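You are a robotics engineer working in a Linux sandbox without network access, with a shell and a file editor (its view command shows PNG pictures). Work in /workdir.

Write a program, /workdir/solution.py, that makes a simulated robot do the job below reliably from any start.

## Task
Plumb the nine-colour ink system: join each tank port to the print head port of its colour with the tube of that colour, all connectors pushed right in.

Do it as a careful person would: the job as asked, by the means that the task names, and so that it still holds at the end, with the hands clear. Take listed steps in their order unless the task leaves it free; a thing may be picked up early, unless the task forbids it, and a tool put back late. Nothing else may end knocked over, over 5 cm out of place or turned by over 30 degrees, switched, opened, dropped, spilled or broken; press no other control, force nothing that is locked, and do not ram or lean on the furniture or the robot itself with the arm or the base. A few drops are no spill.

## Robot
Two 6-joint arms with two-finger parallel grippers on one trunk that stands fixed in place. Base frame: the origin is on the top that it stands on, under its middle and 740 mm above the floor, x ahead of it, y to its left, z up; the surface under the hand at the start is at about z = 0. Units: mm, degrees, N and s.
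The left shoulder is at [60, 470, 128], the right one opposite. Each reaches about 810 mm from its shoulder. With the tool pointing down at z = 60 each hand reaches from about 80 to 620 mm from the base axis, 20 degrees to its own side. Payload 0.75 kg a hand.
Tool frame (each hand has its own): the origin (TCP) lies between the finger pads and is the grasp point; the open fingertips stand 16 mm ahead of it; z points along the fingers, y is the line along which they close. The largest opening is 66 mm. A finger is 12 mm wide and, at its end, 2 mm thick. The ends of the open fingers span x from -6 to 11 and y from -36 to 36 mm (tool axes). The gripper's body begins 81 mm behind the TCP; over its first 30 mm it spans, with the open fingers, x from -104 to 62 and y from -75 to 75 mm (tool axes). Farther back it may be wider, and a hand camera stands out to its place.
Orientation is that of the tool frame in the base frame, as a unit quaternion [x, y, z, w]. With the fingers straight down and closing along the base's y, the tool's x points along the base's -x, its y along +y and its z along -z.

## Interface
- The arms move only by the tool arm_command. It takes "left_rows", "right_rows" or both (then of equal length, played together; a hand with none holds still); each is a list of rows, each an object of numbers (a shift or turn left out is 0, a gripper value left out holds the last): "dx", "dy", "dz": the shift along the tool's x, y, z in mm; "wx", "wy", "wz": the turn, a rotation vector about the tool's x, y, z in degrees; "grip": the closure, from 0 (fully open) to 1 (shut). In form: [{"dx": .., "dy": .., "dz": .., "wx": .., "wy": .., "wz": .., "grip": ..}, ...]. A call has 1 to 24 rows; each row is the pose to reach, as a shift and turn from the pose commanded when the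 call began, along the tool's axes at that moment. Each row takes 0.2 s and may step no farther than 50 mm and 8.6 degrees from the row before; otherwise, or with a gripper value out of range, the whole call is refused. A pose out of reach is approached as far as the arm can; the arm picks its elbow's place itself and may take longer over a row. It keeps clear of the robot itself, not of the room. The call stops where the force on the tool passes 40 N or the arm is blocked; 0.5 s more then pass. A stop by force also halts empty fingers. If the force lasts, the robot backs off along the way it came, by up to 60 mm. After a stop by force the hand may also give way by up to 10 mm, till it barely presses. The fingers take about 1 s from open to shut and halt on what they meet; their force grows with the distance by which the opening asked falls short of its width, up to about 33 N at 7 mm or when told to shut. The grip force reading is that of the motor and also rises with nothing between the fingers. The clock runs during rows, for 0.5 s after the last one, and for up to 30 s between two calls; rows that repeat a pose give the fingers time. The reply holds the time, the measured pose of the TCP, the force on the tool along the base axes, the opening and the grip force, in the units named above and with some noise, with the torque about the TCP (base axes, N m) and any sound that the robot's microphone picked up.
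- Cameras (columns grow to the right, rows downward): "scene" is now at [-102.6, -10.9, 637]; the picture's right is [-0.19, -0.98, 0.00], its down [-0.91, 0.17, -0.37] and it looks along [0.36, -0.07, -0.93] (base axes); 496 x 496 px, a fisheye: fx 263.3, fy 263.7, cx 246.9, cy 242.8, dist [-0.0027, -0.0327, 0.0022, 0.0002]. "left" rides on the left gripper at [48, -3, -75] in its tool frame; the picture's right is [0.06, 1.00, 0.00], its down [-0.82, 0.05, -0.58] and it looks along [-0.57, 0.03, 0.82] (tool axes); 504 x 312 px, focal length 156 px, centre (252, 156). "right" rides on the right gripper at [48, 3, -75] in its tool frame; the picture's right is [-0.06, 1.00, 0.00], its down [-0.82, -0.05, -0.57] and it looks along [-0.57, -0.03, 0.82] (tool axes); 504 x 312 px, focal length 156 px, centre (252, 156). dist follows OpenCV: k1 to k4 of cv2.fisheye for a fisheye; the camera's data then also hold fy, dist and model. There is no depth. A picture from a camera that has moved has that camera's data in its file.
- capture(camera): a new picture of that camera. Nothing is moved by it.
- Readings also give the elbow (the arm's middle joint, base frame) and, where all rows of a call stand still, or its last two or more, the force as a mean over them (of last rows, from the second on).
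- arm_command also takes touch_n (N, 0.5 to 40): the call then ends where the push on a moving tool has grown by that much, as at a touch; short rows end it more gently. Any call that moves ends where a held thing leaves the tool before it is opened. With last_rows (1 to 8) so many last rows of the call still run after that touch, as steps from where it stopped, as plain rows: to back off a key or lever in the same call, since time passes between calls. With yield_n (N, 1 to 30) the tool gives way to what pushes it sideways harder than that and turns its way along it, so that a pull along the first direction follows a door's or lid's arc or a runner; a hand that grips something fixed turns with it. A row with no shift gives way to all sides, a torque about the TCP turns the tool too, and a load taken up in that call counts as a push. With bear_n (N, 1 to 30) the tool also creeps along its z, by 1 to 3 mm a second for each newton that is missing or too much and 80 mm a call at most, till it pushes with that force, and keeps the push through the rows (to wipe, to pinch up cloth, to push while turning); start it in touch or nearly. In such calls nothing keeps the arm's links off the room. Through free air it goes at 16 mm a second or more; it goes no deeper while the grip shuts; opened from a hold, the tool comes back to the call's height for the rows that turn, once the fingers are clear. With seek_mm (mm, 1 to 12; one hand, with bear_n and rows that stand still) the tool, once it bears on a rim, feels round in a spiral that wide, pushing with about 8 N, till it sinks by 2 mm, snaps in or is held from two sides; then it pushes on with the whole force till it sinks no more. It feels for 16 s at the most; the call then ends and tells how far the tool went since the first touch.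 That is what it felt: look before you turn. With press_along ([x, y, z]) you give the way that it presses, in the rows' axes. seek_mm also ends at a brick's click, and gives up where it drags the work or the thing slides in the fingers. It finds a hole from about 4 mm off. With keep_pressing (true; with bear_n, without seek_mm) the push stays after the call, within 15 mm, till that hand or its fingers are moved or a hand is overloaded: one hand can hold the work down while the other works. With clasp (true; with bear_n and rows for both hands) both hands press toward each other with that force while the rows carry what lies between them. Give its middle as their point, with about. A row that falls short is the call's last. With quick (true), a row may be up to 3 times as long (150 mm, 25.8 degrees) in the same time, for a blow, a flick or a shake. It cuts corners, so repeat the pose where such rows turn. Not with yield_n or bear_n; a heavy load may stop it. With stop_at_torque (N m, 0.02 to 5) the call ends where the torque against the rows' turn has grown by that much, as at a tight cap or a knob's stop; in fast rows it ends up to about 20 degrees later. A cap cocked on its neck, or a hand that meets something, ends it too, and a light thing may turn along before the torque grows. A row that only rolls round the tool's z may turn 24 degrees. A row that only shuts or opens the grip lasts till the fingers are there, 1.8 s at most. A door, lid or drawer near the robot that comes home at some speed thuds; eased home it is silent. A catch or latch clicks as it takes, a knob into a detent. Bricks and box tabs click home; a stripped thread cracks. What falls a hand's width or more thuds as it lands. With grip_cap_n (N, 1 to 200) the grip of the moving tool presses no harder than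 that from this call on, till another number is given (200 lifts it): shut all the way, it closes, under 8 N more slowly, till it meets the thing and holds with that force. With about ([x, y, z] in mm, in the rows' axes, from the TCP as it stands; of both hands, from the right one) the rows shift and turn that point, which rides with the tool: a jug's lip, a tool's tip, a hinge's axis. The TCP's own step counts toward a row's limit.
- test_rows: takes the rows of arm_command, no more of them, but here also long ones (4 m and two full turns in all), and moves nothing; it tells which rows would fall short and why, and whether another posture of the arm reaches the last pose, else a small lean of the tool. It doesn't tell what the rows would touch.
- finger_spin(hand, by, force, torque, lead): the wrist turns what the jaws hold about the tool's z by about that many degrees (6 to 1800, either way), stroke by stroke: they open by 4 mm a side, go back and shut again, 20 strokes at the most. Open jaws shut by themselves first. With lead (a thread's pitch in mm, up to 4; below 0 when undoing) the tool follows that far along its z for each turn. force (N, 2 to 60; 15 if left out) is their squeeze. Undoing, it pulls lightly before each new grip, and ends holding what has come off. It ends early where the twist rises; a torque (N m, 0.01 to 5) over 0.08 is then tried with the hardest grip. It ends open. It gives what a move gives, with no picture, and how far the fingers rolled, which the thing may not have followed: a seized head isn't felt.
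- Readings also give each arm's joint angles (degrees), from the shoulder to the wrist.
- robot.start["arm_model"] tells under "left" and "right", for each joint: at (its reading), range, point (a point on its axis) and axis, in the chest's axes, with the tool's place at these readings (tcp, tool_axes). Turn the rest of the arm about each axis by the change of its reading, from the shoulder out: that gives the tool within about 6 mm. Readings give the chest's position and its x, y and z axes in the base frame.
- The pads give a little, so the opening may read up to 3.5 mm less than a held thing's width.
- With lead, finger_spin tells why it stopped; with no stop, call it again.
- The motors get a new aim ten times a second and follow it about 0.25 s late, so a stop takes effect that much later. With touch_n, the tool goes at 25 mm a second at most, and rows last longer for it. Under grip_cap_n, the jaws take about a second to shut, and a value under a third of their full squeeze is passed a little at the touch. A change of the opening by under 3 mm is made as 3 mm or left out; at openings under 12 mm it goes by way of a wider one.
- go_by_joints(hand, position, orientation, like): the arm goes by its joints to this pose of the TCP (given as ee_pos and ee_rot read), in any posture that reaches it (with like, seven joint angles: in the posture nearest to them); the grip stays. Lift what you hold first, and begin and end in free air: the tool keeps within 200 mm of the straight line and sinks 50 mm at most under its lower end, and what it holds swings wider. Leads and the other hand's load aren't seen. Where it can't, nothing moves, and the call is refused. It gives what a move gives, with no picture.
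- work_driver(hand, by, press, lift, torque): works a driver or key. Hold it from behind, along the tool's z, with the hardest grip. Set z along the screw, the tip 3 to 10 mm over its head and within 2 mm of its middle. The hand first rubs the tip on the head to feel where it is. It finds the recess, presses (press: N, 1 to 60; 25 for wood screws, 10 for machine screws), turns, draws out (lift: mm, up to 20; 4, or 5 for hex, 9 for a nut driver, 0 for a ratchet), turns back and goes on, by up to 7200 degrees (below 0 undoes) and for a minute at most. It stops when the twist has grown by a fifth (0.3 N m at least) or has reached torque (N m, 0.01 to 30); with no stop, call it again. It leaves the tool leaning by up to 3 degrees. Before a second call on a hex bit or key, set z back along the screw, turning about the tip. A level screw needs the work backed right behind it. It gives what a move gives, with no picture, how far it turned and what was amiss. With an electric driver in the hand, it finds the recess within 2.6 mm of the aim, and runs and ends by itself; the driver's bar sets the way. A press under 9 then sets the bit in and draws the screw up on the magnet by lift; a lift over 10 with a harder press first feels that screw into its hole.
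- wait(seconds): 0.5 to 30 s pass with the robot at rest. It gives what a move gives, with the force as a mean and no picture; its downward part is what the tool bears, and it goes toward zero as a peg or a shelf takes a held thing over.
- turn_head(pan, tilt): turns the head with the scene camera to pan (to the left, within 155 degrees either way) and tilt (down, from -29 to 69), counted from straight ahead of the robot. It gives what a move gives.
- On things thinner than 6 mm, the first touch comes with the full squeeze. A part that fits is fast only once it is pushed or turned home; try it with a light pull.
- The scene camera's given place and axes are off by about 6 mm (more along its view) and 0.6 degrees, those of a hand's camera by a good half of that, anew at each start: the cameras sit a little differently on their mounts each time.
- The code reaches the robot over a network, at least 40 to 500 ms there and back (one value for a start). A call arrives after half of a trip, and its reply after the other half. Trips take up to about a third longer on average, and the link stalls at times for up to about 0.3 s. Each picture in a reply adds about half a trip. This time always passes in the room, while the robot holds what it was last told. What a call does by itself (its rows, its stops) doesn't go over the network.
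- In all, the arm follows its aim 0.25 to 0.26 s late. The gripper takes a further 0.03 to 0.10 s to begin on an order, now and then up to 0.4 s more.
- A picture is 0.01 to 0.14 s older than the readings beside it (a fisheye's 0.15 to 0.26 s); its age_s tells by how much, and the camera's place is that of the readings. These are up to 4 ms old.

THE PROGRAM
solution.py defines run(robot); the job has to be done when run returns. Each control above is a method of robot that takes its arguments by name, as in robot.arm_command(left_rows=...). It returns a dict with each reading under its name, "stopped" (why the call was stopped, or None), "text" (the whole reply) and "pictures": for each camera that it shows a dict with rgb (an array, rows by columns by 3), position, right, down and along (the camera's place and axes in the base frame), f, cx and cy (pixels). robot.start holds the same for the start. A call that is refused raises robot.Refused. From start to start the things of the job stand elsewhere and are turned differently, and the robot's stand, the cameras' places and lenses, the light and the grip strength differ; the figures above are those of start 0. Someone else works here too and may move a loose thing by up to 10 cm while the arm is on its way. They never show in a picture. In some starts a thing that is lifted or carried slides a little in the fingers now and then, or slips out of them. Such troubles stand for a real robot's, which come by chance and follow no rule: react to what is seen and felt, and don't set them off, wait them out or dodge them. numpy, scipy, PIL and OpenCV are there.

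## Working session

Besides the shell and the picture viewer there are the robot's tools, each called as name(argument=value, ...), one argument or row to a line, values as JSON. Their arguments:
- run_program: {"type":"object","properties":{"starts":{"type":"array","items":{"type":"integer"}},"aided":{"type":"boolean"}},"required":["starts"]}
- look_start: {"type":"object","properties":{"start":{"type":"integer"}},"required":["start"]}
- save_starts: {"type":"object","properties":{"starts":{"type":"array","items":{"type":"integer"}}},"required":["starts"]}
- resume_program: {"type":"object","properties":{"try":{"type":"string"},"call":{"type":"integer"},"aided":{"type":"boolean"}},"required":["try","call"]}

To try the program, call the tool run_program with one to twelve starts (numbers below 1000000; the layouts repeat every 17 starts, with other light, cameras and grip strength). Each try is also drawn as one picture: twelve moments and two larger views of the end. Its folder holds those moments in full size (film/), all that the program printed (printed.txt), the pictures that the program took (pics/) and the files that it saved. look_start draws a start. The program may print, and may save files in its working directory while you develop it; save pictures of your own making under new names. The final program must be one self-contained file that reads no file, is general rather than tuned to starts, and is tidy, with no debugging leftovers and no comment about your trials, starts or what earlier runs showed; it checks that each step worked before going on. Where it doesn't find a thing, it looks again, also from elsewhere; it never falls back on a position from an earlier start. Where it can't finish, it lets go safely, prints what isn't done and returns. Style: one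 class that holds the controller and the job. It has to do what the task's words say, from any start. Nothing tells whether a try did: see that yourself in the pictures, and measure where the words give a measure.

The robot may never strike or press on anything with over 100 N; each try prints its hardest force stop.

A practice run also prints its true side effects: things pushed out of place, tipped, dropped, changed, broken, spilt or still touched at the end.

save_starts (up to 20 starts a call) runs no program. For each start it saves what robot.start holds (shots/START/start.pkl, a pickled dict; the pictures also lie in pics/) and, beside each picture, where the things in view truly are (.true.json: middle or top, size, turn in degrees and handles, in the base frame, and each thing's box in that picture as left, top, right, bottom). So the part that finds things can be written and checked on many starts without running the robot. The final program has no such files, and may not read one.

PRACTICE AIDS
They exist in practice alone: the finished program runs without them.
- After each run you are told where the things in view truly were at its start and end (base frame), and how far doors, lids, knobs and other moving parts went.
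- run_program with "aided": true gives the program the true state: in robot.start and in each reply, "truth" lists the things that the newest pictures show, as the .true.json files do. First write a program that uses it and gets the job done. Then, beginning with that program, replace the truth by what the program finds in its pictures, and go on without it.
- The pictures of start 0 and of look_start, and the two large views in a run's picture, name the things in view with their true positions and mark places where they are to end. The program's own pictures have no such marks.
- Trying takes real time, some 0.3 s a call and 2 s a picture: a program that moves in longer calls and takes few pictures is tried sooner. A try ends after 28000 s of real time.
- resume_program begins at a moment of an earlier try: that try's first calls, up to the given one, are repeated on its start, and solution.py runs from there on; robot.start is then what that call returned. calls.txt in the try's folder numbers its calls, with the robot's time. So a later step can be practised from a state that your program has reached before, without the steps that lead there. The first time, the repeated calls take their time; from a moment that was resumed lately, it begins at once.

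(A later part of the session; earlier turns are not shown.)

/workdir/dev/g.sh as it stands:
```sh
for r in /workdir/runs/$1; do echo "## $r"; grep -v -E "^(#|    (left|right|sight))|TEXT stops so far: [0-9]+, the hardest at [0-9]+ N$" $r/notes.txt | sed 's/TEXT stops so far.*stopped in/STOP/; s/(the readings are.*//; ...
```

```bash
cd /workdir; sh dev/g.sh '019*' | grep -v "found 200" | tr '\n' ';' | sed 's/=====/\n==/g; s/##/\n##/g'
```

```text
## /workdir/runs/019_start0;45 
== left teal t 74.5;47 grasp [0, -18, 22];49 found 30 ('1.31', array([441. , 353.9]), 94);49 grasp [0, -18, 22];54 closed [-0.3 -0.4 2.7] table 2.5 12.4 33.0;56 held [-0.3 0.3 0.3 3.8 -0.6] [69 132];59 held [-0. 0.4 0.4 2.5 -0.2] [161 97];59 hole [-0. 0.1 0.1] 0.75;61 before [-2. -0. 0.1];63 tap [2. -0.2 -0.2] [3.9 -0.1 -0.8] [-7. 1.9 -0.7] [-2.4 -0.1 -1.1];64 push 10 [6.5 -0.4 -0.9] [-4.1 -1.5 -2.2] [0.1 -0. -0.1] False;65 push 14 [8.5 -0.3 -0.8] [-10.3 -1.1 0.8] [0.1 -0. 0.1] False;66 push 18 [11.9 -0.3 -0.8] [-9.6 -2.4 -1.7] [-0.1 -0.5 -0.4] False;67 push 22 [13.9 -0.5 -1.5] [-21.6 -1.6 0.9] [-0.3 -0. -0.4] True;72 
== right teal t 118.3;74 grasp [0, 18, 22];76 found 30 ('1.42', array([470.7, -175.2]), -82);76 grasp [0, 18, 22];81 closed [0.9 1.5 2.1] table 2.1 12.4 32.8;83 held [-1.2 0.1 -0.2 -2.8 0.1] [64 139];86 held [-2.6 0. -0.2 -4.5 -0.5] [116 91];86 hole [0. 0.2 -0.2] 0.56;88 before [-4.3 1.4 0.3];89 before [-4.2 1.4 0.2];91 tap [-4. 1.7 -1. ] [-1. 0.2 -0.8] [-18.7 -17.3 2.3] [11.9 19.2 3. ];92 push 10 [-0.5 0.2 -1. ] [6.1 17.8 2.9] [-0.1 0.1 -0.3] False;93 push 14 [-0.2 0.1 -1.7] [-0.4 14.3 0.9] [-0.3 0.1 -0. ] False;94 push 18 [0.9 -0.2 -1.6] [-7.4 12.4 -0.3] [-0.2 0.1 0.1] False;95 push 22 [1.4 -0.1 -1.7] [-12. 7.8 -2. ] [-0.4 0.1 0.2] False;96 push 26 [2.2 0.3 -1.6] [-14.1 6.7 -2.9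] [-0.5 -0.1 0.4] False;99 SETBACK the connector did not snap in;103 
== right red t 172.4;105 grasp [0, 6, 22];107 found 30 ('1.50', array([435.8, -83.4]), -91);107 grasp [0, 6, 22];108 SETBACK a pose is out of reach;111 
== left red t 189.0;113 grasp [0, -12, 22];115 found 30 ('1.47', array([445.1, 505.2]), 87);115 grasp [0, -12, 22];121 closed [1.2 0. 1.4] table 1.1 12.2 32.6;123 held [0.5 0.3 -0. -0.4 0.2] [94 135];126 held [0.2 0.2 -0.2 -1.5 -0.6] [188 132];126 hole [-0. 0. 0.3] 0.76;128 before [-3.2 0.8 -1.2];129 before [-1.3 0. 0.3];131 tap [1.4 -1. 0.3] [2.4 -0.8 0.5] [-11.6 4.6 1.9] [3.7 -3.3 -1.6];136 held [0.1 0.2 -0.2 -1.4 -0.7] [169 129];136 hole [0. -0.1 0. ] 0.75;138 before [-1.9 -0.1 -0.5];140 tap [0.4 -0.7 0.5] [1.7 -0.4 0.5] [-9.3 3.2 1.3] [0.1 -1.7 -1.2];145 held [0. 0.3 -0.2 -1.3 -0.1] [170 129];145 hole [0. -0.1 -0. ] 0.74;147 before [-1.3 -1.1 1.7];148 before [-0.9 -0.5 1.1];150 tap [-0.3 -0.4 1. ] [1.6 -0.3 0.8] [-9.1 1.8 2.3] [0.7 -1.1 -1.6];151 push 10 [3.5 -0.5 1. ] [-3.4 -0.6 -1.8] [-0.1 -0.2 -0. ] False;152 push 14 [5.5 -0.4 1.2] [-13.2 0.5 -2.7] [0.1 0. -0.2] False;153 push 18 [9.5 -0.5 1.4] [-13.7 -0.3 -2.2] [-0.2 -0.2 -0.3] True;158 
== left grey t 257.1;162 found 30 ('1.54', array([391.2, 402. ]), 89);167 closed [1.6 0.5 1.1] table 0.8 11.9 32.8;169 held [-0.7 0.5 0. -0.1 0.5] [40 111];172 held [-1.4 0.2 -0.1 -0.6 0.3] [80 85];172 hole [0. -0.1 -0.1] 0.80;174 before [-2.1 0.2 -0.3];176 tap [0.8 -0.4 0.3] [1.9 -0.2 0.7] [-9.1 0.7 2.3] [-1.1 -1.3 -1.4];181 held [-1.4 0.3 -0. -0.5 0. ] [77 85];181 hole [0. -0.1 -0. ] 0.81;183 before [-2.6 0.3 -0.4];185 tap [0.4 -0.6 0.3] [2.1 -0.8 0.3] [-10.2 0.8 1.8] [-2.6 -0.9 -1.5];186 push 10 [4.1 -0.5 0.4] [-4.9 -0.4 -1.5] [-0. 0. -0.] False;187 push 14 [7.4 -0.5 0.5] [-4.8 -0.9 -2.6] [-0. -0.1 -0.1] False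;188 push 18 [9.8 -0.5 0.7] [-16.7 -0.9 0.1] [0.1 -0.1 0.1] True;193 
== right grey t 308.4;197 found 30 ('1.48', array([396.9, -112.8]), -87);203 closed [-0.3 -0.5 0.4] table -0.0 11.9 33.5;205 held [-2.1 -0.8 -0.1 -0.6 -5.3] [39 117];208 held [-2.7 0.1 0. 0.6 -0. ] [89 75];208 hole [-0. -0. 0.] 0.54;210 before [-2.3 0.2 0.5];212 tap [-0.7 0.1 0.6] [1.9 0.3 0.9] [-11.1 -12.6 2.9] [-4.4 1.3 -3.9];213 push 10 [4.1 0.3 0.5] [-0.3 11.9 -1.8] [0.1 -0.2 0. ] False;214 push 14 [5.6 0.1 0.6] [-13.8 1.2 -4.7] [-0. -0.2 0.1] False;215 push 18 [9.8 0.2 0.3] [-14.2 6.9 -5.2] [0. -0.3 0.3] True;
## /workdir/runs/019_start1;45 
== left teal t 63.9;47 grasp [0, -24, 22];49 found 30 ('1.44', array([467.1, 379.4]), 87);49 grasp [0, -24, 22];54 closed [-1. -0.3 5.8] table 5.9 12.2 31.1;56 held [-3.2 -0.9 -0.2 -9.3 -5.5] [38 135];59 held [-4.4 -0. -0.2 -6.7 -0.7] [114 119];59 hole [-0. 0.4 -0.4] 0.41;61 before [-6.2 -1.3 -2.1];62 before [-5.6 -1.1 -5.4];64 tap [-5.5 -1.1 -5.7] [-4.7 -1.2 -7. ] [-23. 2.6 -2.2] [14.8 -4.7 4.4];69 held [-4.2 -0.1 0.1 0.4 -0.1] [73 105];69 hole [0. -1.9 2.6] 0.19;71 before [-4.2 0.4 -1.7];72 before [-4.2 0.4 -1.8];74 tap [-1.6 1.2 -2.6] [-0.7 1.1 -4. ] [-19.2 5.1 0.7] [8.1 -5.3 5. ];79 held [-4.8 0.1 0.1 0.3 -0.1] [85 116];79 hole [0. -3.8 4.9] 0.12;81 before [-4.6 -0. -0.4];82 before [-4.4 -0. -1.2];84 tap [-3. -0.7 -4.1] [-1.7 -0.8 -5.9] [-21.1 4.4 -0.1] [10.9 -4.9 2.5];89 held [-5.1 0.2 0.2 0.9 0.5] [86 108];89 hole [-0. 1.7 3.6] 0.17;91 before [-1.9 -0.6 -0.9];93 tap [-1.8 -1. -3.2] [-1.3 -0.9 -3.8] [-14.2 3.6 1.6] [0.3 -2.4 -0.2];98 held [-4.9 0.3 0.1 0.3 0.7] [94 111];98 hole [0. -2.7 -0. ] 0.18;100 before [-3.6 1.9 -0.6];101 before [-1.2 1.1 0.6];103 tap [-1.1 0.4 -1.2] [-0.9 0.1 -1.6] [-13.6 2.2 1.7] [1.6 -0.9 0.4];108 held [-4.8 0.3 0.1 0.4 0.6] [93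 112];108 hole [-0. 2.2 -1.3] 0.25;110 before [-2.7 -1.2 -0.1];112 tap [-0.8 -1.3 -0.7] [-0.7 -1.2 -0.9] [-8.7 1.3 0.4] [-6.9 1.5 -0.8];115 SETBACK the pin does not enter its port;119 
== right teal t 155.4;121 grasp [0, 12, 22];123 found 30 ('1.45', array([448.5, -190.9]), -84);123 grasp [0, 6, 22];128 closed [1.1 3.3 4.4] table 2.4 11.9 30.9;130 held [-1.4 0.1 -0.1 -3.7 -2.2] [34 136];133 held [-1.6 0.2 -0.1 -4.6 -0.3] [88 91];133 hole [-0. 0. -0.6] 0.34;135 before [-4.3 2. 0.6];136 before [-4.3 2.1 0.5];138 tap [-2.2 0.9 -0.2] [-1.1 0.9 -0.3] [-12.4 -9.8 2.6] [-3.2 -1.6 -2.2];143 held [-1.3 0.2 0. -0.3 -0.5] [88 91];143 hole [0. -0. -0.5] 0.35;145 before [-4.3 0.8 -1.2];146 before [-4.2 1.4 -1.2];148 tap [-4. 3. -1.4] [-4.1 3.1 -1.5] [-15.8 -13.3 0. ] [8. 14. 2.8];153 held [-1.1 0.5 -0. -0.8 -0.1] [101 96];153 hole [0. -0.1 -0.4] 0.44;155 before [-2.9 0.9 1.2];156 before [-2.6 0.9 1.2];158 tap [-1.4 0.8 1.3] [0.4 1.2 1.5] [-9.3 -7.7 4.2] [-7.2 -4.2 -3.2];159 push 10 [1. 1.4 1.5] [-13.4 -6.8 -4.3] [-0.1 0.2 -0.1] False;160 push 14 [1.5 1.5 1.6] [-17.3 -4.2 -3.9] [-0.2 0.2 0. ] False;161 push 18 [1.9 1.3 1.3] [-13. 6.6 -1.8] [-0.1 0.2 0.2] False;162 push 22 [2.3 1.5 1.3] [-21.5 -0.3 -3.4] [-0.1 0.2 0.2] False;163 push 26 [8.8 1.1 3.5] [-15.8 7.5 -2.7] [-0.2 -1.1 0.4] True;168 
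== right red t 216.2;170 grasp [0, 6, 22];172 found 30 ('1.44', array([426. , -156.4]), -89);172 grasp [0, 6, 22];177 closed [-0.6 1.3 2.3] table 1.9 11.9 31.0;179 held [-1.2 -0.4 -0.2 -4.1 -6.4] [45 139];182 held [-1.2 0.5 -0.3 -2.5 -0.1] [145 125];182 hole [0. -0.1 -0.2] 0.45;184 before [-1.8 0.7 0.5];185 before [-1.8 0.7 0.4];187 tap [0.1 0.6 0. ] [2.2 0.8 0.1] [-10.3 -9.1 2.4] [-3.4 2.7 -2.3];188 push 10 [2.7 0.8 0.1] [-5.6 5.7 0.4] [-0. 0.2 -0. ] False;189 push 14 [3.5 1.2 0.3] [-13.3 2.4 -3. ] [-0.1 0.2 0.2] False;190 push 18 [4. 1.1 0.1] [-16.5 3.5 -0.1] [-0.1 0.2 0.2] False;191 push 22 [4.6 1.2 0.3] [-22.1 2.1 -0.4] [-0.1 0.1 0.1] False;192 push 26 [9.2 0.9 1.7] [-18. 9.3 0.4] [0. -0.6 0.5] True;197 
== left red t 255.0;199 grasp [0, -6, 22];201 found 30 ('1.45', array([429.1, 412.2]), 89);201 grasp [0, -6, 22];207 closed [-0.8 -0.8 2.8] table 3.0 11.9 30.8;209 held [0. 0.5 -0. -2.4 0.9] [29 128];212 held [-0.1 0.2 -0.1 -2.1 -0.4] [125 122];212 hole [-0. 0.2 -0.8] 0.31;214 before [-2.8 0.1 0.9];215 before [-1.9 -0.9 0.8];217 tap [0.4 -1.1 1. ] [1.6 -1.1 1. ] [-12.9 3.1 4.1] [0.3 -1.1 -3.2];222 held [0.2 0.2 0.1 -0.4 0. ] [124 129];222 hole [-0. 0.3 -0.8] 0.37;224 before [-2.5 0.2 -0.4];226 tap [-2.4 -0.2 -2.2] [-2.4 -0.2 -2.3] [-16.6 4.3 2.6] [2.9 -3.4 3.9];231 held [0.1 0.2 0.1 -0.3 -0.1] [133 133];231 hole [0. -0.1 -0.3] 0.27;233 before [-2.2 -0.1 1.1];235 tap [0.2 -0.6 1.1] [1.9 -0.4 1.2] [-10.4 3.7 2.2] [1.2 -1.7 -1.5];236 push 10 [3.4 -0.7 1.3] [-5.7 -0.3 -3.4] [-0.1 -0.2 -0. ] False;237 push 14 [4. -0.6 1. ] [-12.2 -0.2 -2.1] [0. -0.1 -0. ] False;238 push 18 [6.2 -0.8 1.6] [-8.5 -3.8 -1.6] [-0. -0.1 -0.2] False;239 push 22 [8.3 -0.6 1.6] [-18.8 -2.7 1.4] [-0. -0.1 -0.2] True;244 
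== left grey t 312.2;248 found 30 ('1.51', array([398.4, 366.6]), 79);254 closed [0. -0.5 2.8] table 2.8 11.8 31.3;256 held [-0.4 0.7 0.2 0.7 -0. ] [18 98];259 held [-1.4 0.6 0. -0.3 -0.9] [71 93];259 hole [-0. 0.4 -0.2] 0.41;261 before [-4.1 0.1 -0.8];262 before [-2.7 -0.3 -0.2];264 tap [-2.6 -0.4 -2.9] [-2.6 -0.3 -3.3] [-18.6 0.9 3.1] [4.3 -1.4 4.4];269 held [-1.3 0.5 0. 0. -0.9] [69 90];269 hole [-0. 0. -0.4] 0.42;271 before [-2.6 1. 0.3];272 before [-2.6 0.9 -0. ];274 tap [-2.5 0.3 -3.5] [-2.6 0.2 -3.9] [-17.5 1.5 2.7] [3.6 -1.5 5.8];279 held [-1.3 0.5 0.1 0.1 -0.8] [72 91];279 hole [0. -0.1 -0.3] 0.40;281 before [-2.1 -0.4 1.1];283 tap [1. -0.5 1.3] [2.7 -0.4 1.6] [-10.5 0.6 2.6] [-0.8 -0.7 -1.9];284 push 10 [3.9 -0.5 1.6] [-7. -0.1 -0.9] [-0.3 0. 0.1] False;285 push 14 [4.6 -0.5 1.4] [-10.7 -1.5 -1.1] [-0.1 -0.1 -0.1] False;286 push 18 [8.3 -0.6 1.6] [-11.3 -0.6 -5.4] [-0.1 -0.3 -0.1] True;291 
== right grey t 369.2;295 found 30 ('1.33', array([391.6, -102. ]), -86);301 closed [-0.6 0.1 0.8] table 0.8 11.8 30.9;303 held [-0.4 0. 0.4 3.2 -0.5] [28 85];306 held [-0.6 0.1 -0.1 -0.7 0.1] [102 91];306 hole [0. -0.1 -0.4] 0.48;308 before [-3.1 -0.6 -2.6];309 before [-1.7 0. 1.4];311 tap [-0.7 0.3 1.2] [1.8 -0.2 1. ] [-14.4 -16.5 -0.5] [8.6 16.6 0.6];312 push 10 [3.6 0.3 0.9] [-2.7 8. 0.8] [0.2 -0.1 0.1] False;313 push 14 [8.6 0. 1.1] [-0.1 16.7 -0.6] [0.1 -0.6 0.3] True;
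## /workdir/runs/019_start3;45 
== left teal t 76.8;47 grasp [-8, -18, 22];49 found 30 ('1.38', array([466.2, 450.3]), 90);49 grasp [-8, -18, 22];54 closed [0.8 0.1 3.2] table 2.4 12.4 31.7;56 held [-4.5 0.5 -0.1 -2.4 0.5] [56 118];59 held [-4.8 0.5 -0.2 -4.6 0.4] [132 107];59 hole [-0. -0.3 0.1] 0.72;61 before [-3.3 -0.6 -1.5];62 before [-3.3 -0.6 -1.5];64 tap [-3.2 -0.2 -4.1] [-2.7 0.1 -5. ] [-18.6 4.3 1.1] [4.7 -3.1 3.2];69 held [-5.4 0.3 0. 0.1 0.3] [106 107];69 hole [-0. -0.3 0.2] 0.72;71 before [-2.3 0.1 0. ];73 tap [-0.7 -0.3 -0.3] [0.3 -0. -0.2] [-13.2 3.2 2.8] [1.6 -1.7 1.6];78 held [-5.3 0.3 0. -0.3 0.1] [116 98];78 hole [-0. -0.2 0. ] 0.74;80 before [-2.6 -0.2 0.6];82 tap [-0.3 -0.2 0.5] [0.6 -0.2 0.2] [-12.2 3.1 1.8] [1.5 -3.1 3.1];87 held [-5.4 0.1 0. -0.3 -0.1] [121 97];87 hole [-0. -0.2 0.1] 0.73;89 before [-2. -0.1 -0.5];91 tap [-0.9 -0.5 -1. ] [0.1 -0.4 -0.9] [-14.4 3.7 4.1] [4.6 -3.5 -1.1];96 held [-5.5 0.2 0. 0. 0.1] [123 101];96 hole [-0. -0.1 -0.2] 0.70;98 before [-2.4 0.5 -0.4];100 tap [-0.9 -0.1 -0.8] [0. -0.1 -0.6] [-12.6 2.1 1.3] [0.5 -1. 3.1];105 held [-5.5 0.2 0. -0. -0. ] [127 99];105 hole [-0. -0.1 -0.2] 0.72;107 before [-3. -1.3 0.2];109 tap [-0.8 -0.1 -1.4] [0.2 -0.4 -1.3] [-15.2 4.3 4. ] [2.9 -3.8 2.6];112 SETBACK the pin does not enter its port;116 
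== right teal t 182.8;118 grasp [0, 18, 22];120 found 30 ('1.44', array([460.5, -135.9]), -84);120 grasp [8, 6, 22];125 closed [1.1 2.9 2.6] table 2.6 11.8 32.0;127 held [0.2 -0.3 -0.1 -0.9 -2.3] [41 129];130 held [0.4 -0. -0.1 -4.1 -0.7] [114 98];130 hole [-0. -0.1 -0.2] 0.58;132 before [-2.9 0.3 0.8];133 before [-2.1 0.3 -0.5];135 tap [-0.5 0.7 -0.7] [0.7 0.4 -0.8] [-11.4 -12.3 0.9] [2. 7.7 0.5];140 held [1.1 0. 0.1 -0.2 -0.4] [124 96];140 hole [0. 0.1 0.1] 0.41;142 before [-2.2 -0.1 0.1];144 tap [-0.4 0.3 -0.1] [1.6 0.3 -0.7] [-10.5 -12.6 -0.9] [-3.8 3. -0.2];145 push 10 [2.9 0.2 -0.7] [-1. 13.6 4.5] [-0.1 -0.1 0.3] False;146 push 14 [3.2 0.4 -0.8] [-10.7 7.1 2.7] [0.1 -0.1 0.2] False;147 push 18 [3.8 0.6 -1.1] [-17.8 1.9 -0.1] [-0. 0. 0.] False;148 push 22 [4.5 0.8 -1.3] [-20.8 1.6 1. ] [-0. 0. 0.] False;149 push 26 [5.9 0.6 -1.3] [-21.9 3.8 0.3] [-0.2 -0.3 0.2] False;152 SETBACK the connector did not snap in;156 
== right red t 249.3;160 found 30 ('1.46', array([418.7, -126.4]), -89);165 closed [0.3 -0. 1.7] table 1.7 11.8 32.2;167 held [-1.9 -0.4 -0.1 -1.1 -1.7] [45 147];170 held [-1.8 -0.1 -0.2 -1.5 -0.5] [177 129];170 hole [-0. -0. -0.2] 0.53;172 before [-1.7 0.8 -0.4];173 before [-0.5 -0.1 -0.3];175 tap [0.1 0.5 0.1] [2. 0.3 0.6] [-8.4 -8.1 0.4] [-3.7 2.2 0. ];176 push 10 [4.4 0.2 0.3] [-6.8 3.2 -1.8] [-0.1 -0. -0. ] False;177 push 14 [5.9 0.4 0.1] [-13.2 1.4 -0.7] [-0.2 -0. 0.3] False;178 push 18 [9.7 0.2 0.4] [-15.6 5.7 -1.9] [-0.2 -0.3 0.5] True;183 
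== left red t 292.5;187 found 30 ('1.38', array([407.5, 409.2]), 88);193 closed [0.5 -0.8 0.4] table 0.2 12.1 32.4;195 held [-0.7 0.9 -0.1 -0.9 4.8] [83 129];198 held [-0.8 0. -0.1 -0.3 0.2] [196 128];198 hole [-0. -0. -0.2] 0.68;200 before [-2.6 0.2 0.1];202 tap [1.4 -0.4 -0.1] [2.8 -0.3 -0.1] [-8.9 3. 0.5] [-2.1 -0.5 -1.9];207 held [-0.9 0.1 -0.1 -0.2 0.2] [191 130];207 hole [0. 0. -0.2] 0.66;209 before [-3.2 0.1 -0.5];211 tap [1.1 -0.2 0.1] [2.6 -0.3 0.1] [-8.6 4.1 1.5] [0.3 -3. -1.2];216 held [-0.8 0.1 -0. -0.2 0.1] [197 129];216 hole [-0. -0.2 0.1] 0.69;218 before [-2.7 0.1 1. ];220 tap [1.4 0.3 0.9] [2.8 0.3 1.1] [-8.7 3.5 -0.7] [-0.7 -1.4 0.4];225 held [-0.9 -0. -0.1 -0.7 -0.4] [180 130];225 hole [0. 0.2 -0.3] 0.67;227 before [-2.6 -0.7 -0.9];228 before [-1.7 -0.5 -0.6];230 tap [0.3 -0.3 -0.5] [1.5 -0.4 0.2] [-11.5 3.6 2.7] [2.6 -1.4 -2.2];235 held [-0.9 0.1 -0.1 -0.5 0.1] [186 129];235 hole [-0. -0. -0.2] 0.65;237 before [-2.4 0.3 0.7];238 before [-0.3 0.1 0.2];240 tap [0.4 1.3 -0.4] [2.5 0. -0. ] [-6.3 2.7 0.4] [-2.1 -1.8 -0.5];241 push 10 [4.8 0.1 0.3] [-5.5 -0.1 -2.7] [-0.1 -0.3 -0.3] False;242 push 14 [6.6 -0. -0.1] [-13.5 -1.8 -0.5] [-0. 0. -0.3] False;243 push 18 [11. -0.3 0.1] [-9.1 -3. -3.5] [-0.1 -0.7 -0.4] True;248 
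== left grey t 385.8;252 found 30 ('1.05', array([388.6, 372.8]), 90);257 closed [-0.2 -0.4 0.3] table 0.3 11.8 31.7;259 held [-1. 1.8 0.1 1.9 -0.1] [41 86];262 held [-1.2 0.2 0.1 0.2 -0.6] [88 67];262 hole [-0. -0.4 0.3] 0.77;264 before [-2.8 0.3 -0.3];266 tap [1.4 -0.1 0.1] [4.1 0. 0.2] [-8.7 2. -0.1] [1.6 -2.2 -1.8];267 push 10 [5.6 -0.1 -0.1] [-5.6 -2.5 1.2] [-0. 0.2 -0.2] False;268 push 14 [6.4 -0.2 -0.1] [-10.5 -2. 1.1] [0.1 0.1 -0.2] False;269 push 18 [10.8 -0.1 0.1] [-9.3 -1.5 -1.1] [-0. -0.3 -0.2] True;274 
== right grey t 427.7;278 found 30 ('1.32', array([391.7, -109.8]), -83);284 closed [0.3 0.3 0.8] table 0.6 11.8 32.5;286 held [-2.9 -0.8 0. 0.4 -3.1] [32 128];289 held [-3.5 -0.1 -0. -0.3 0. ] [105 86];289 hole [-0. -0.1 -0.5] 0.51;291 before [-2.2 -0.1 0.1];293 tap [-0.3 0.5 0.2] [2. 0.2 0.4] [-11.4 -13. -0.4] [7.2 15.1 1.9];294 push 10 [4.5 0.6 0.2] [-2.4 8.8 0.4] [0. -0.2 0.2] False;295 push 14 [7.8 0.3 0.1] [-6. 8.6 -1.7] [-0.1 -0.2 -0. ] False;296 push 18 [10. 0.6 0. ] [-17.4 2. -1.4] [-0.2 -0.2 0.2] True;
```

```bash
cd /workdir && ls dev dev/src && cat dev/src/00_head.py dev/src/10_kin.py dev/src/20_move.py
```

```text
dev:
base.py
build.py
cal0.py
cal1.pkl
cal1.py
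cam.py
core.py
dbg.py
e1.py
e2.py
e3.py
e4.py
e5.py
e6.py
e7.py
e8.py
e9.py
fit1.pkl
fit1.py
fit2.py
full.py
g.sh
hv.py
jid.py
kin.py
lib.py
n.sh
sheet.py
src
sv.py
t1.py
t10.py
t11.py
t2.py
t3.py
t4.py
t5.py
t6.py
t7.py
t8.py
t9.py
vw.py

dev/src:
00_head.py
10_kin.py
20_move.py
30_panel.py
40_find.py
50_grasp.py
60_plug.py
70_job.py
"""Plumbs a nine-colour ink system: every tube joins the tank and print head ports of its colour.

Lengths are in mm and forces in N. Poses are (position, rotation matrix) in the base frame.
"""
from types import SimpleNamespace

import cv2
import numpy as np
from scipy.optimize import least_squares, linear_sum_assignment
from scipy.spatial.transform import Rotation

# Colours as they look once the light blue table has been balanced to TABLE.
INKS = dict(black=(.16, .16, .18), grey=(.62, .62, .64), blue=(.14, .35, .85),
            teal=(.15, .72, .68), red=(.85, .15, .22), pink=(1, .6, .78),
            yellow=(1, .88, .15), orange=(1, .5, .15), green=(.2, .65, .22))
NAMES = list(INKS)
RGB = np.array(list(INKS.values()))
TABLE = np.array([.84, 1, 1.14])

PORT_HEIGHT = 40
RADIUS = 6.5    # of a connector's body, which runs from 18 behind its middle to 7 ahead of it
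TIP = 18        # from a connector's middle to the tip of its pin
TILT = 22       # degrees, at which the fingers' front edges stand upright
OPENING = 24    # of the fingers around a connector
UP = np.array([0, 0, 1.])

# Of the joints from the shoulder out, in N mm per radian.
STIFFNESS = np.array([140, 400, 350, 55, 125, 15]) * 1000

# Outline of an open fingertip in the tool's x and y, 16 mm ahead of the TCP.
FINGERTIP = np.array([[-11.5, 39.1], [-0.8, 33.3], [9.2, 33.4], [5.9, 44]])

# Spread of an arm's unknowns: six joint offsets and four sags (degrees), camera turn (degrees),
# tool shift, shoulder height, and the shift and turn of the panel that the arm serves.
ARM_SPREAD = np.array([.7, 1, 1, 2, 2, 4, .5, .5, .5, .5, .4, .4, .4, 2, 2, 2, 3, 15, 15, 2])


def turn(vector):
    """Rotation matrix of a rotation vector in radians."""
    return cv2.Rodrigues(np.asarray(vector, float))[0]


def turn_of(matrix):
    """Rotation vector of a rotation matrix, in radians."""
    skew = (matrix - matrix.T)[[2, 0, 1], [1, 2, 0]] / 2
    sine = np.linalg.norm(skew)
    return skew * (np.arctan2(sine, (np.trace(matrix) - 1) / 2) / sine if sine > 1e-12 else 1)


def yawed(degrees):
    return turn(UP * np.radians(degrees))


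def posture(yaw, tilt, lean=0):
    """Fingers down, facing yaw, tips tilted forward and the hand leaning to its right."""
    return Rotation.from_euler('ZXY', [yaw, lean, -tilt], degrees=True).as_matrix() * [-1, 1, -1]


def chroma(colour):
    return colour / (colour.sum(-1, keepdims=True) + 1e-6)


def sample(image, pixels):
    """Values of an image at an array of (column, row) pairs, with a last axis of channels."""
    grid = pixels.reshape(-1, pixels.shape[-2], 2).astype(np.float32)
    values = cv2.remap(image, grid, None, cv2.INTER_LINEAR, borderMode=cv2.BORDER_REPLICATE)
    return values.reshape(*pixels.shape[:-1], -1)


def project(view, points, pose=None):
    """Pixels at which a view shows points; pose replaces the view's own camera pose."""
    place, axes = pose or view.pose
    rays = (points - place) @ axes
    if view.fisheye is None:
        return rays[..., :2] / np.maximum(rays[..., 2:], 1e-3) * view.focus + view.centre
    radius = np.linalg.norm(rays[..., :2], axis=-1, keepdims=True) + 1e-9
    angle = np.arctan2(radius, rays[..., 2:])
    angle = angle * np.polyval([*view.fisheye[::-1], 1], angle ** 2)
    return rays[..., :2] * angle / radius * view.focus + view.centre


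def ramp(value, low, high):
    return np.clip((value - low) / (high - low), 0, 1)


def grid(*axes):
    """Every combination of the given coordinates, as rows."""
    return np.stack(np.meshgrid(*axes, indexing='ij'), -1).reshape(-1, len(axes))


def raised(pose, by):
    return pose[0] + UP * by, pose[1]


class Setback(Exception):
    """A step did not work out and has to be tried afresh."""


class InkPlumber:
    """Controls both arms and their cameras, and does the job with them."""

    def __init__(self, robot):
        self.robot = robot
        self.random = np.random.default_rng(0)
        self.arms = [self.describe_arm('left', 1), self.describe_arm('right', -1)]
        self.left, self.right = self.arms

    # ---------------------------------------------------------------- kinematics

    def describe_arm(self, name, side):
        start = self.robot.start
        model, picture = start['arm_model'][name], start['pictures'][name]
        chest = np.array(start['chest position'])
        joints = [i for i, (low, high) in enumerate(model['range']) if high > low]
        axes = np.array(model['axis'])[joints]
        arm = SimpleNamespace(
            name=name, side=side, joints=joints, zero=np.radians(model['at'])[joints],
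            limits=np.radians(model['range'])[joints].T,
            points=np.array(model['point'])[joints] + chest,
            axes=axes / np.linalg.norm(axes, axis=1, keepdims=True),
            home=(model['tcp'] + chest, Rotation.from_matrix(model['tool_axes']).as_matrix().T),
            errors=np.zeros(len(ARM_SPREAD)), sightings=[], panel=None, known={}, plugged=set(),
            held=None, table=[], bias=np.zeros(3),
            way=np.zeros(6), trim=np.zeros(3), anchored=False)
        self.take_readings(arm, start)
        arm.plan = arm.neutral = arm.q
        place, axes = arm.aim = self.chain(arm, arm.q)[:2]
        camera = np.array([picture['right'], picture['down'], picture['along']]).T
        arm.mount = arm.given_mount = (axes.T @ (picture['position'] - place),
                                       Rotation.from_matrix(axes.T @ camera).as_matrix())
        return arm

    def take_readings(self, arm, reply):
        read = lambda key: np.array(reply[f'{arm.name}_{key}'])
        pose = read('ee_pos'), Rotation.from_quat(read('ee_rot')).as_matrix()
        rough = np.radians(read('joint angles'))[arm.joints]
        arm.q = self.solve(arm, pose, rough, self.chain)[0]
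        arm.force, arm.width, arm.squeeze = read('wrist_force'), float(read('grip_width')), read('grasp_force')

    @staticmethod
    def chain(arm, q):
        """Nominal tool pose and Jacobian for joint readings q."""
        axes, shift = np.eye(3), np.zeros(3)
        lines, points = np.empty((2, 6, 3))
        for i, (axis, point, angle) in enumerate(zip(arm.axes, arm.points, q - arm.zero)):
            lines[i], points[i] = axes @ axis, axes @ point + shift
            axes = axes @ turn(axis * angle)
            shift = points[i] - axes @ point
        place = axes @ arm.home[0] + shift
        levers = place - points
        moments = lines[:, [1, 2, 0]] * levers[:, [2, 0, 1]] - lines[:, [2, 0, 1]] * levers[:, [1, 2, 0]]
        return place, axes @ arm.home[1], np.vstack([moments.T, lines.T])

    def true_chain(self, arm, q, errors=None):
        """Tool pose and Jacobian with the arm's joint offsets and sag allowed for."""
        errors = arm.errors if errors is None else errors
        lever = self.chain(arm, q)[2][2]
        load = np.array([(lever[1] - lever[4]) / 400, (lever[2] - lever[4]) / 300,
                         lever[3] / 200, lever[4] / 200])
        offsets = errors[:6].copy()
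        offsets[1:5] += load * errors[6:10]
        place, axes, jacobian = self.chain(arm, q + np.radians(offsets))
        return place + axes @ errors[13:16] + UP * errors[16], axes, jacobian

    def solve(self, arm, pose, q, chain=None):
        """Joint readings near q that give a tool pose, and by how far they miss it."""
        weights = np.array([1, 1, 1, 200, 200, 200])
        for _ in range(40):
            place, axes, jacobian = (chain or self.true_chain)(arm, q)
            miss = np.r_[pose[0] - place, turn_of(pose[1] @ axes.T)] * weights
            if np.linalg.norm(miss) < .01:
                break
            jacobian = jacobian * weights[:, None]
            step = np.linalg.solve(jacobian.T @ jacobian + 4 * np.eye(6), jacobian.T @ miss)
            q = np.clip(q + step * min(1, .3 / np.abs(step).max()), *arm.limits)
        return q, np.linalg.norm(miss)

    def tool(self, arm):
        return self.true_chain(arm, arm.q)[:2]

    def camera(self, arm, q, errors=None):
        errors = arm.errors if errors is None else errors
        place, axes, _ = self.true_chain(arm, q, errors)
        return place + axes @ arm.mount[0], axes @ turn(np.radians(errors[10:13])) @ arm.mount[1]


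    def reaches(self, arm, pose):
        """Whether a pose can be taken with room to spare in every joint."""
        q, miss = self.solve(arm, pose, arm.neutral)
        room = np.degrees(np.minimum(q - arm.limits[0], arm.limits[1] - q))
        return miss < .5 and (room > [5, 5, 8, 5, 4, 4]).all()
    # ---------------------------------------------------------------- motion

    def lag(self, arm, q, way):
        """How far the command has to lead joints that move in the directions way."""
        place, axes, jacobian = self.chain(arm, q)
        reach = np.linalg.norm((place - 200 * axes[:, 2] - arm.points[0])[:2]) / 400
        weight = np.array([0, -1.2 * reach, -.35, jacobian[2, 3] / 600, jacobian[2, 4] / 600, 0])
        friction = np.array([.13, .55 * reach + .47, .41, .1, .17, .12])
        return np.radians(weight + friction * way)

    @staticmethod
    def between(start, end, step, angle):
        """Poses along the straight way to end, at most step mm and angle degrees apart."""
        shift, spin = end[0] - start[0], turn_of(end[1] @ start[1].T)
        count = int(max(np.linalg.norm(shift) / step, np.degrees(np.linalg.norm(spin)) / angle)) + 1
        return [(start[0] + shift * t, turn(spin * t) @ start[1])
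                for t in np.arange(1, count + 1) / count]

    def command(self, arm, poses, grip=None):
        """Plays nominal poses as one call of rows, from the pose that was commanded last."""
        place, axes = arm.aim
        rows = []
        for pose in poses:
            values = np.r_[axes.T @ (pose[0] - place), np.degrees(turn_of(axes.T @ pose[1]))]
            rows.append(dict(zip(('dx', 'dy', 'dz', 'wx', 'wy', 'wz'), values.tolist())))
            if grip is not None:
                rows[-1]['grip'] = float(np.clip(1 - grip / 65.5, 0, 1))
        reply = self.robot.arm_command(**{arm.name + '_rows': rows})
        self.take_readings(arm, reply)
        arm.aim = poses[-1]
        if reply['stopped'] or 'out of reach' in reply['text']:
            arm.anchored = False
        if reply['stopped']:
            arm.plan, arm.way = arm.q, np.zeros(6)
            arm.aim = self.chain(arm, arm.q + self.lag(arm, arm.q, arm.way))[:2]
        return reply

    def play(self, arm, aims, grip=None, hold=2):
        """Commands a series of joint angles, and holds the last so that the arm settles."""
        poses = [arm.aim]
        for aim in aims:
            poses += self.between(poses[-1], self.chain(arm, aim)[:2], 49, 8.4)
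        poses += poses[-1:] * hold
        for first in range(1, len(poses), 24):
            reply = self.command(arm, poses[first:first + 24], grip)
            if reply['stopped']:
                break
        return reply

    def move(self, arm, *poses, grip=None, hold=2):
        """Moves the tool through true poses, leading each joint by its friction and weight."""
        q, way, pose, aims = arm.plan, arm.way, self.true_chain(arm, arm.plan)[:2], []
        for goal in poses:
            for pose in self.between(pose, (goal[0] + arm.trim, goal[1]), 38, 7.2):
                target, miss = self.solve(arm, pose, q)
                if miss > 60:
                    raise Setback('a pose is out of reach')
                way = np.where(np.abs(target - q) > np.radians(.02), np.sign(target - q), way)
                q = target
                aims.append(q + self.lag(arm, q, way))
        arm.plan, arm.way = q, way
        return self.play(arm, aims, grip, hold)

    def glide(self, arm, pose, gain=.6):
        """A step of a straight approach. What it misses by is returned, and made up for next time."""
        self.move(arm, pose)
        miss = pose[0] - self.tool(arm)[0]
        arm.trim = np.clip(arm.trim + gain * miss, -4, 4)
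        return miss

    def travel(self, arm, pose, *further, grip=None):
        """Goes to a pose by a way that passes high over the tubes."""
        arm.trim = np.zeros(3)
        high = lambda end: raised(end, max(0, 95 - end[0][2]))
        if not arm.anchored:
            self.move(arm, high(self.tool(arm)))
            self.anchor(arm, self.chain(arm, arm.q)[:2])
        start = self.true_chain(arm, arm.plan)[:2]
        poses = [high(start)] * bool(start[0][2] < 85) + [high(pose)] * bool(pose[0][2] < 85)
        if self.move(arm, *poses, pose, *further, grip=grip)['stopped']:
            raise Setback('the hand met something on its way')

    def anchor(self, arm, pose):
        """Commands a pose outright, since after a stop the last command is only roughly known."""
        self.take_readings(arm, self.robot.go_by_joints(
            hand=arm.name, position=pose[0].tolist(),
            orientation=Rotation.from_matrix(pose[1]).as_quat().tolist()))
        arm.aim, arm.plan, arm.way, arm.anchored = pose, arm.q, np.zeros(6), True

    def push(self, arm, pose, force):
        """Holds the tool at a pose and winds up the soft joints so that it exerts a force."""
        arm.plan = self.solve(arm, pose, arm.plan)[0]
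        windup = force @ self.chain(arm, arm.plan)[2][:3] / STIFFNESS
        return self.play(arm, [arm.plan + self.lag(arm, arm.plan, arm.way) + windup], hold=3)

    def relax(self, arm):
        """Lets the arm rest where it is, pressing on nothing."""
        arm.plan, arm.way = arm.q, np.zeros(6)
        self.play(arm, [arm.q + self.lag(arm, arm.q, arm.way)], hold=0)

    def set_grip(self, arm, width):
        return self.command(arm, [arm.aim], width)
```

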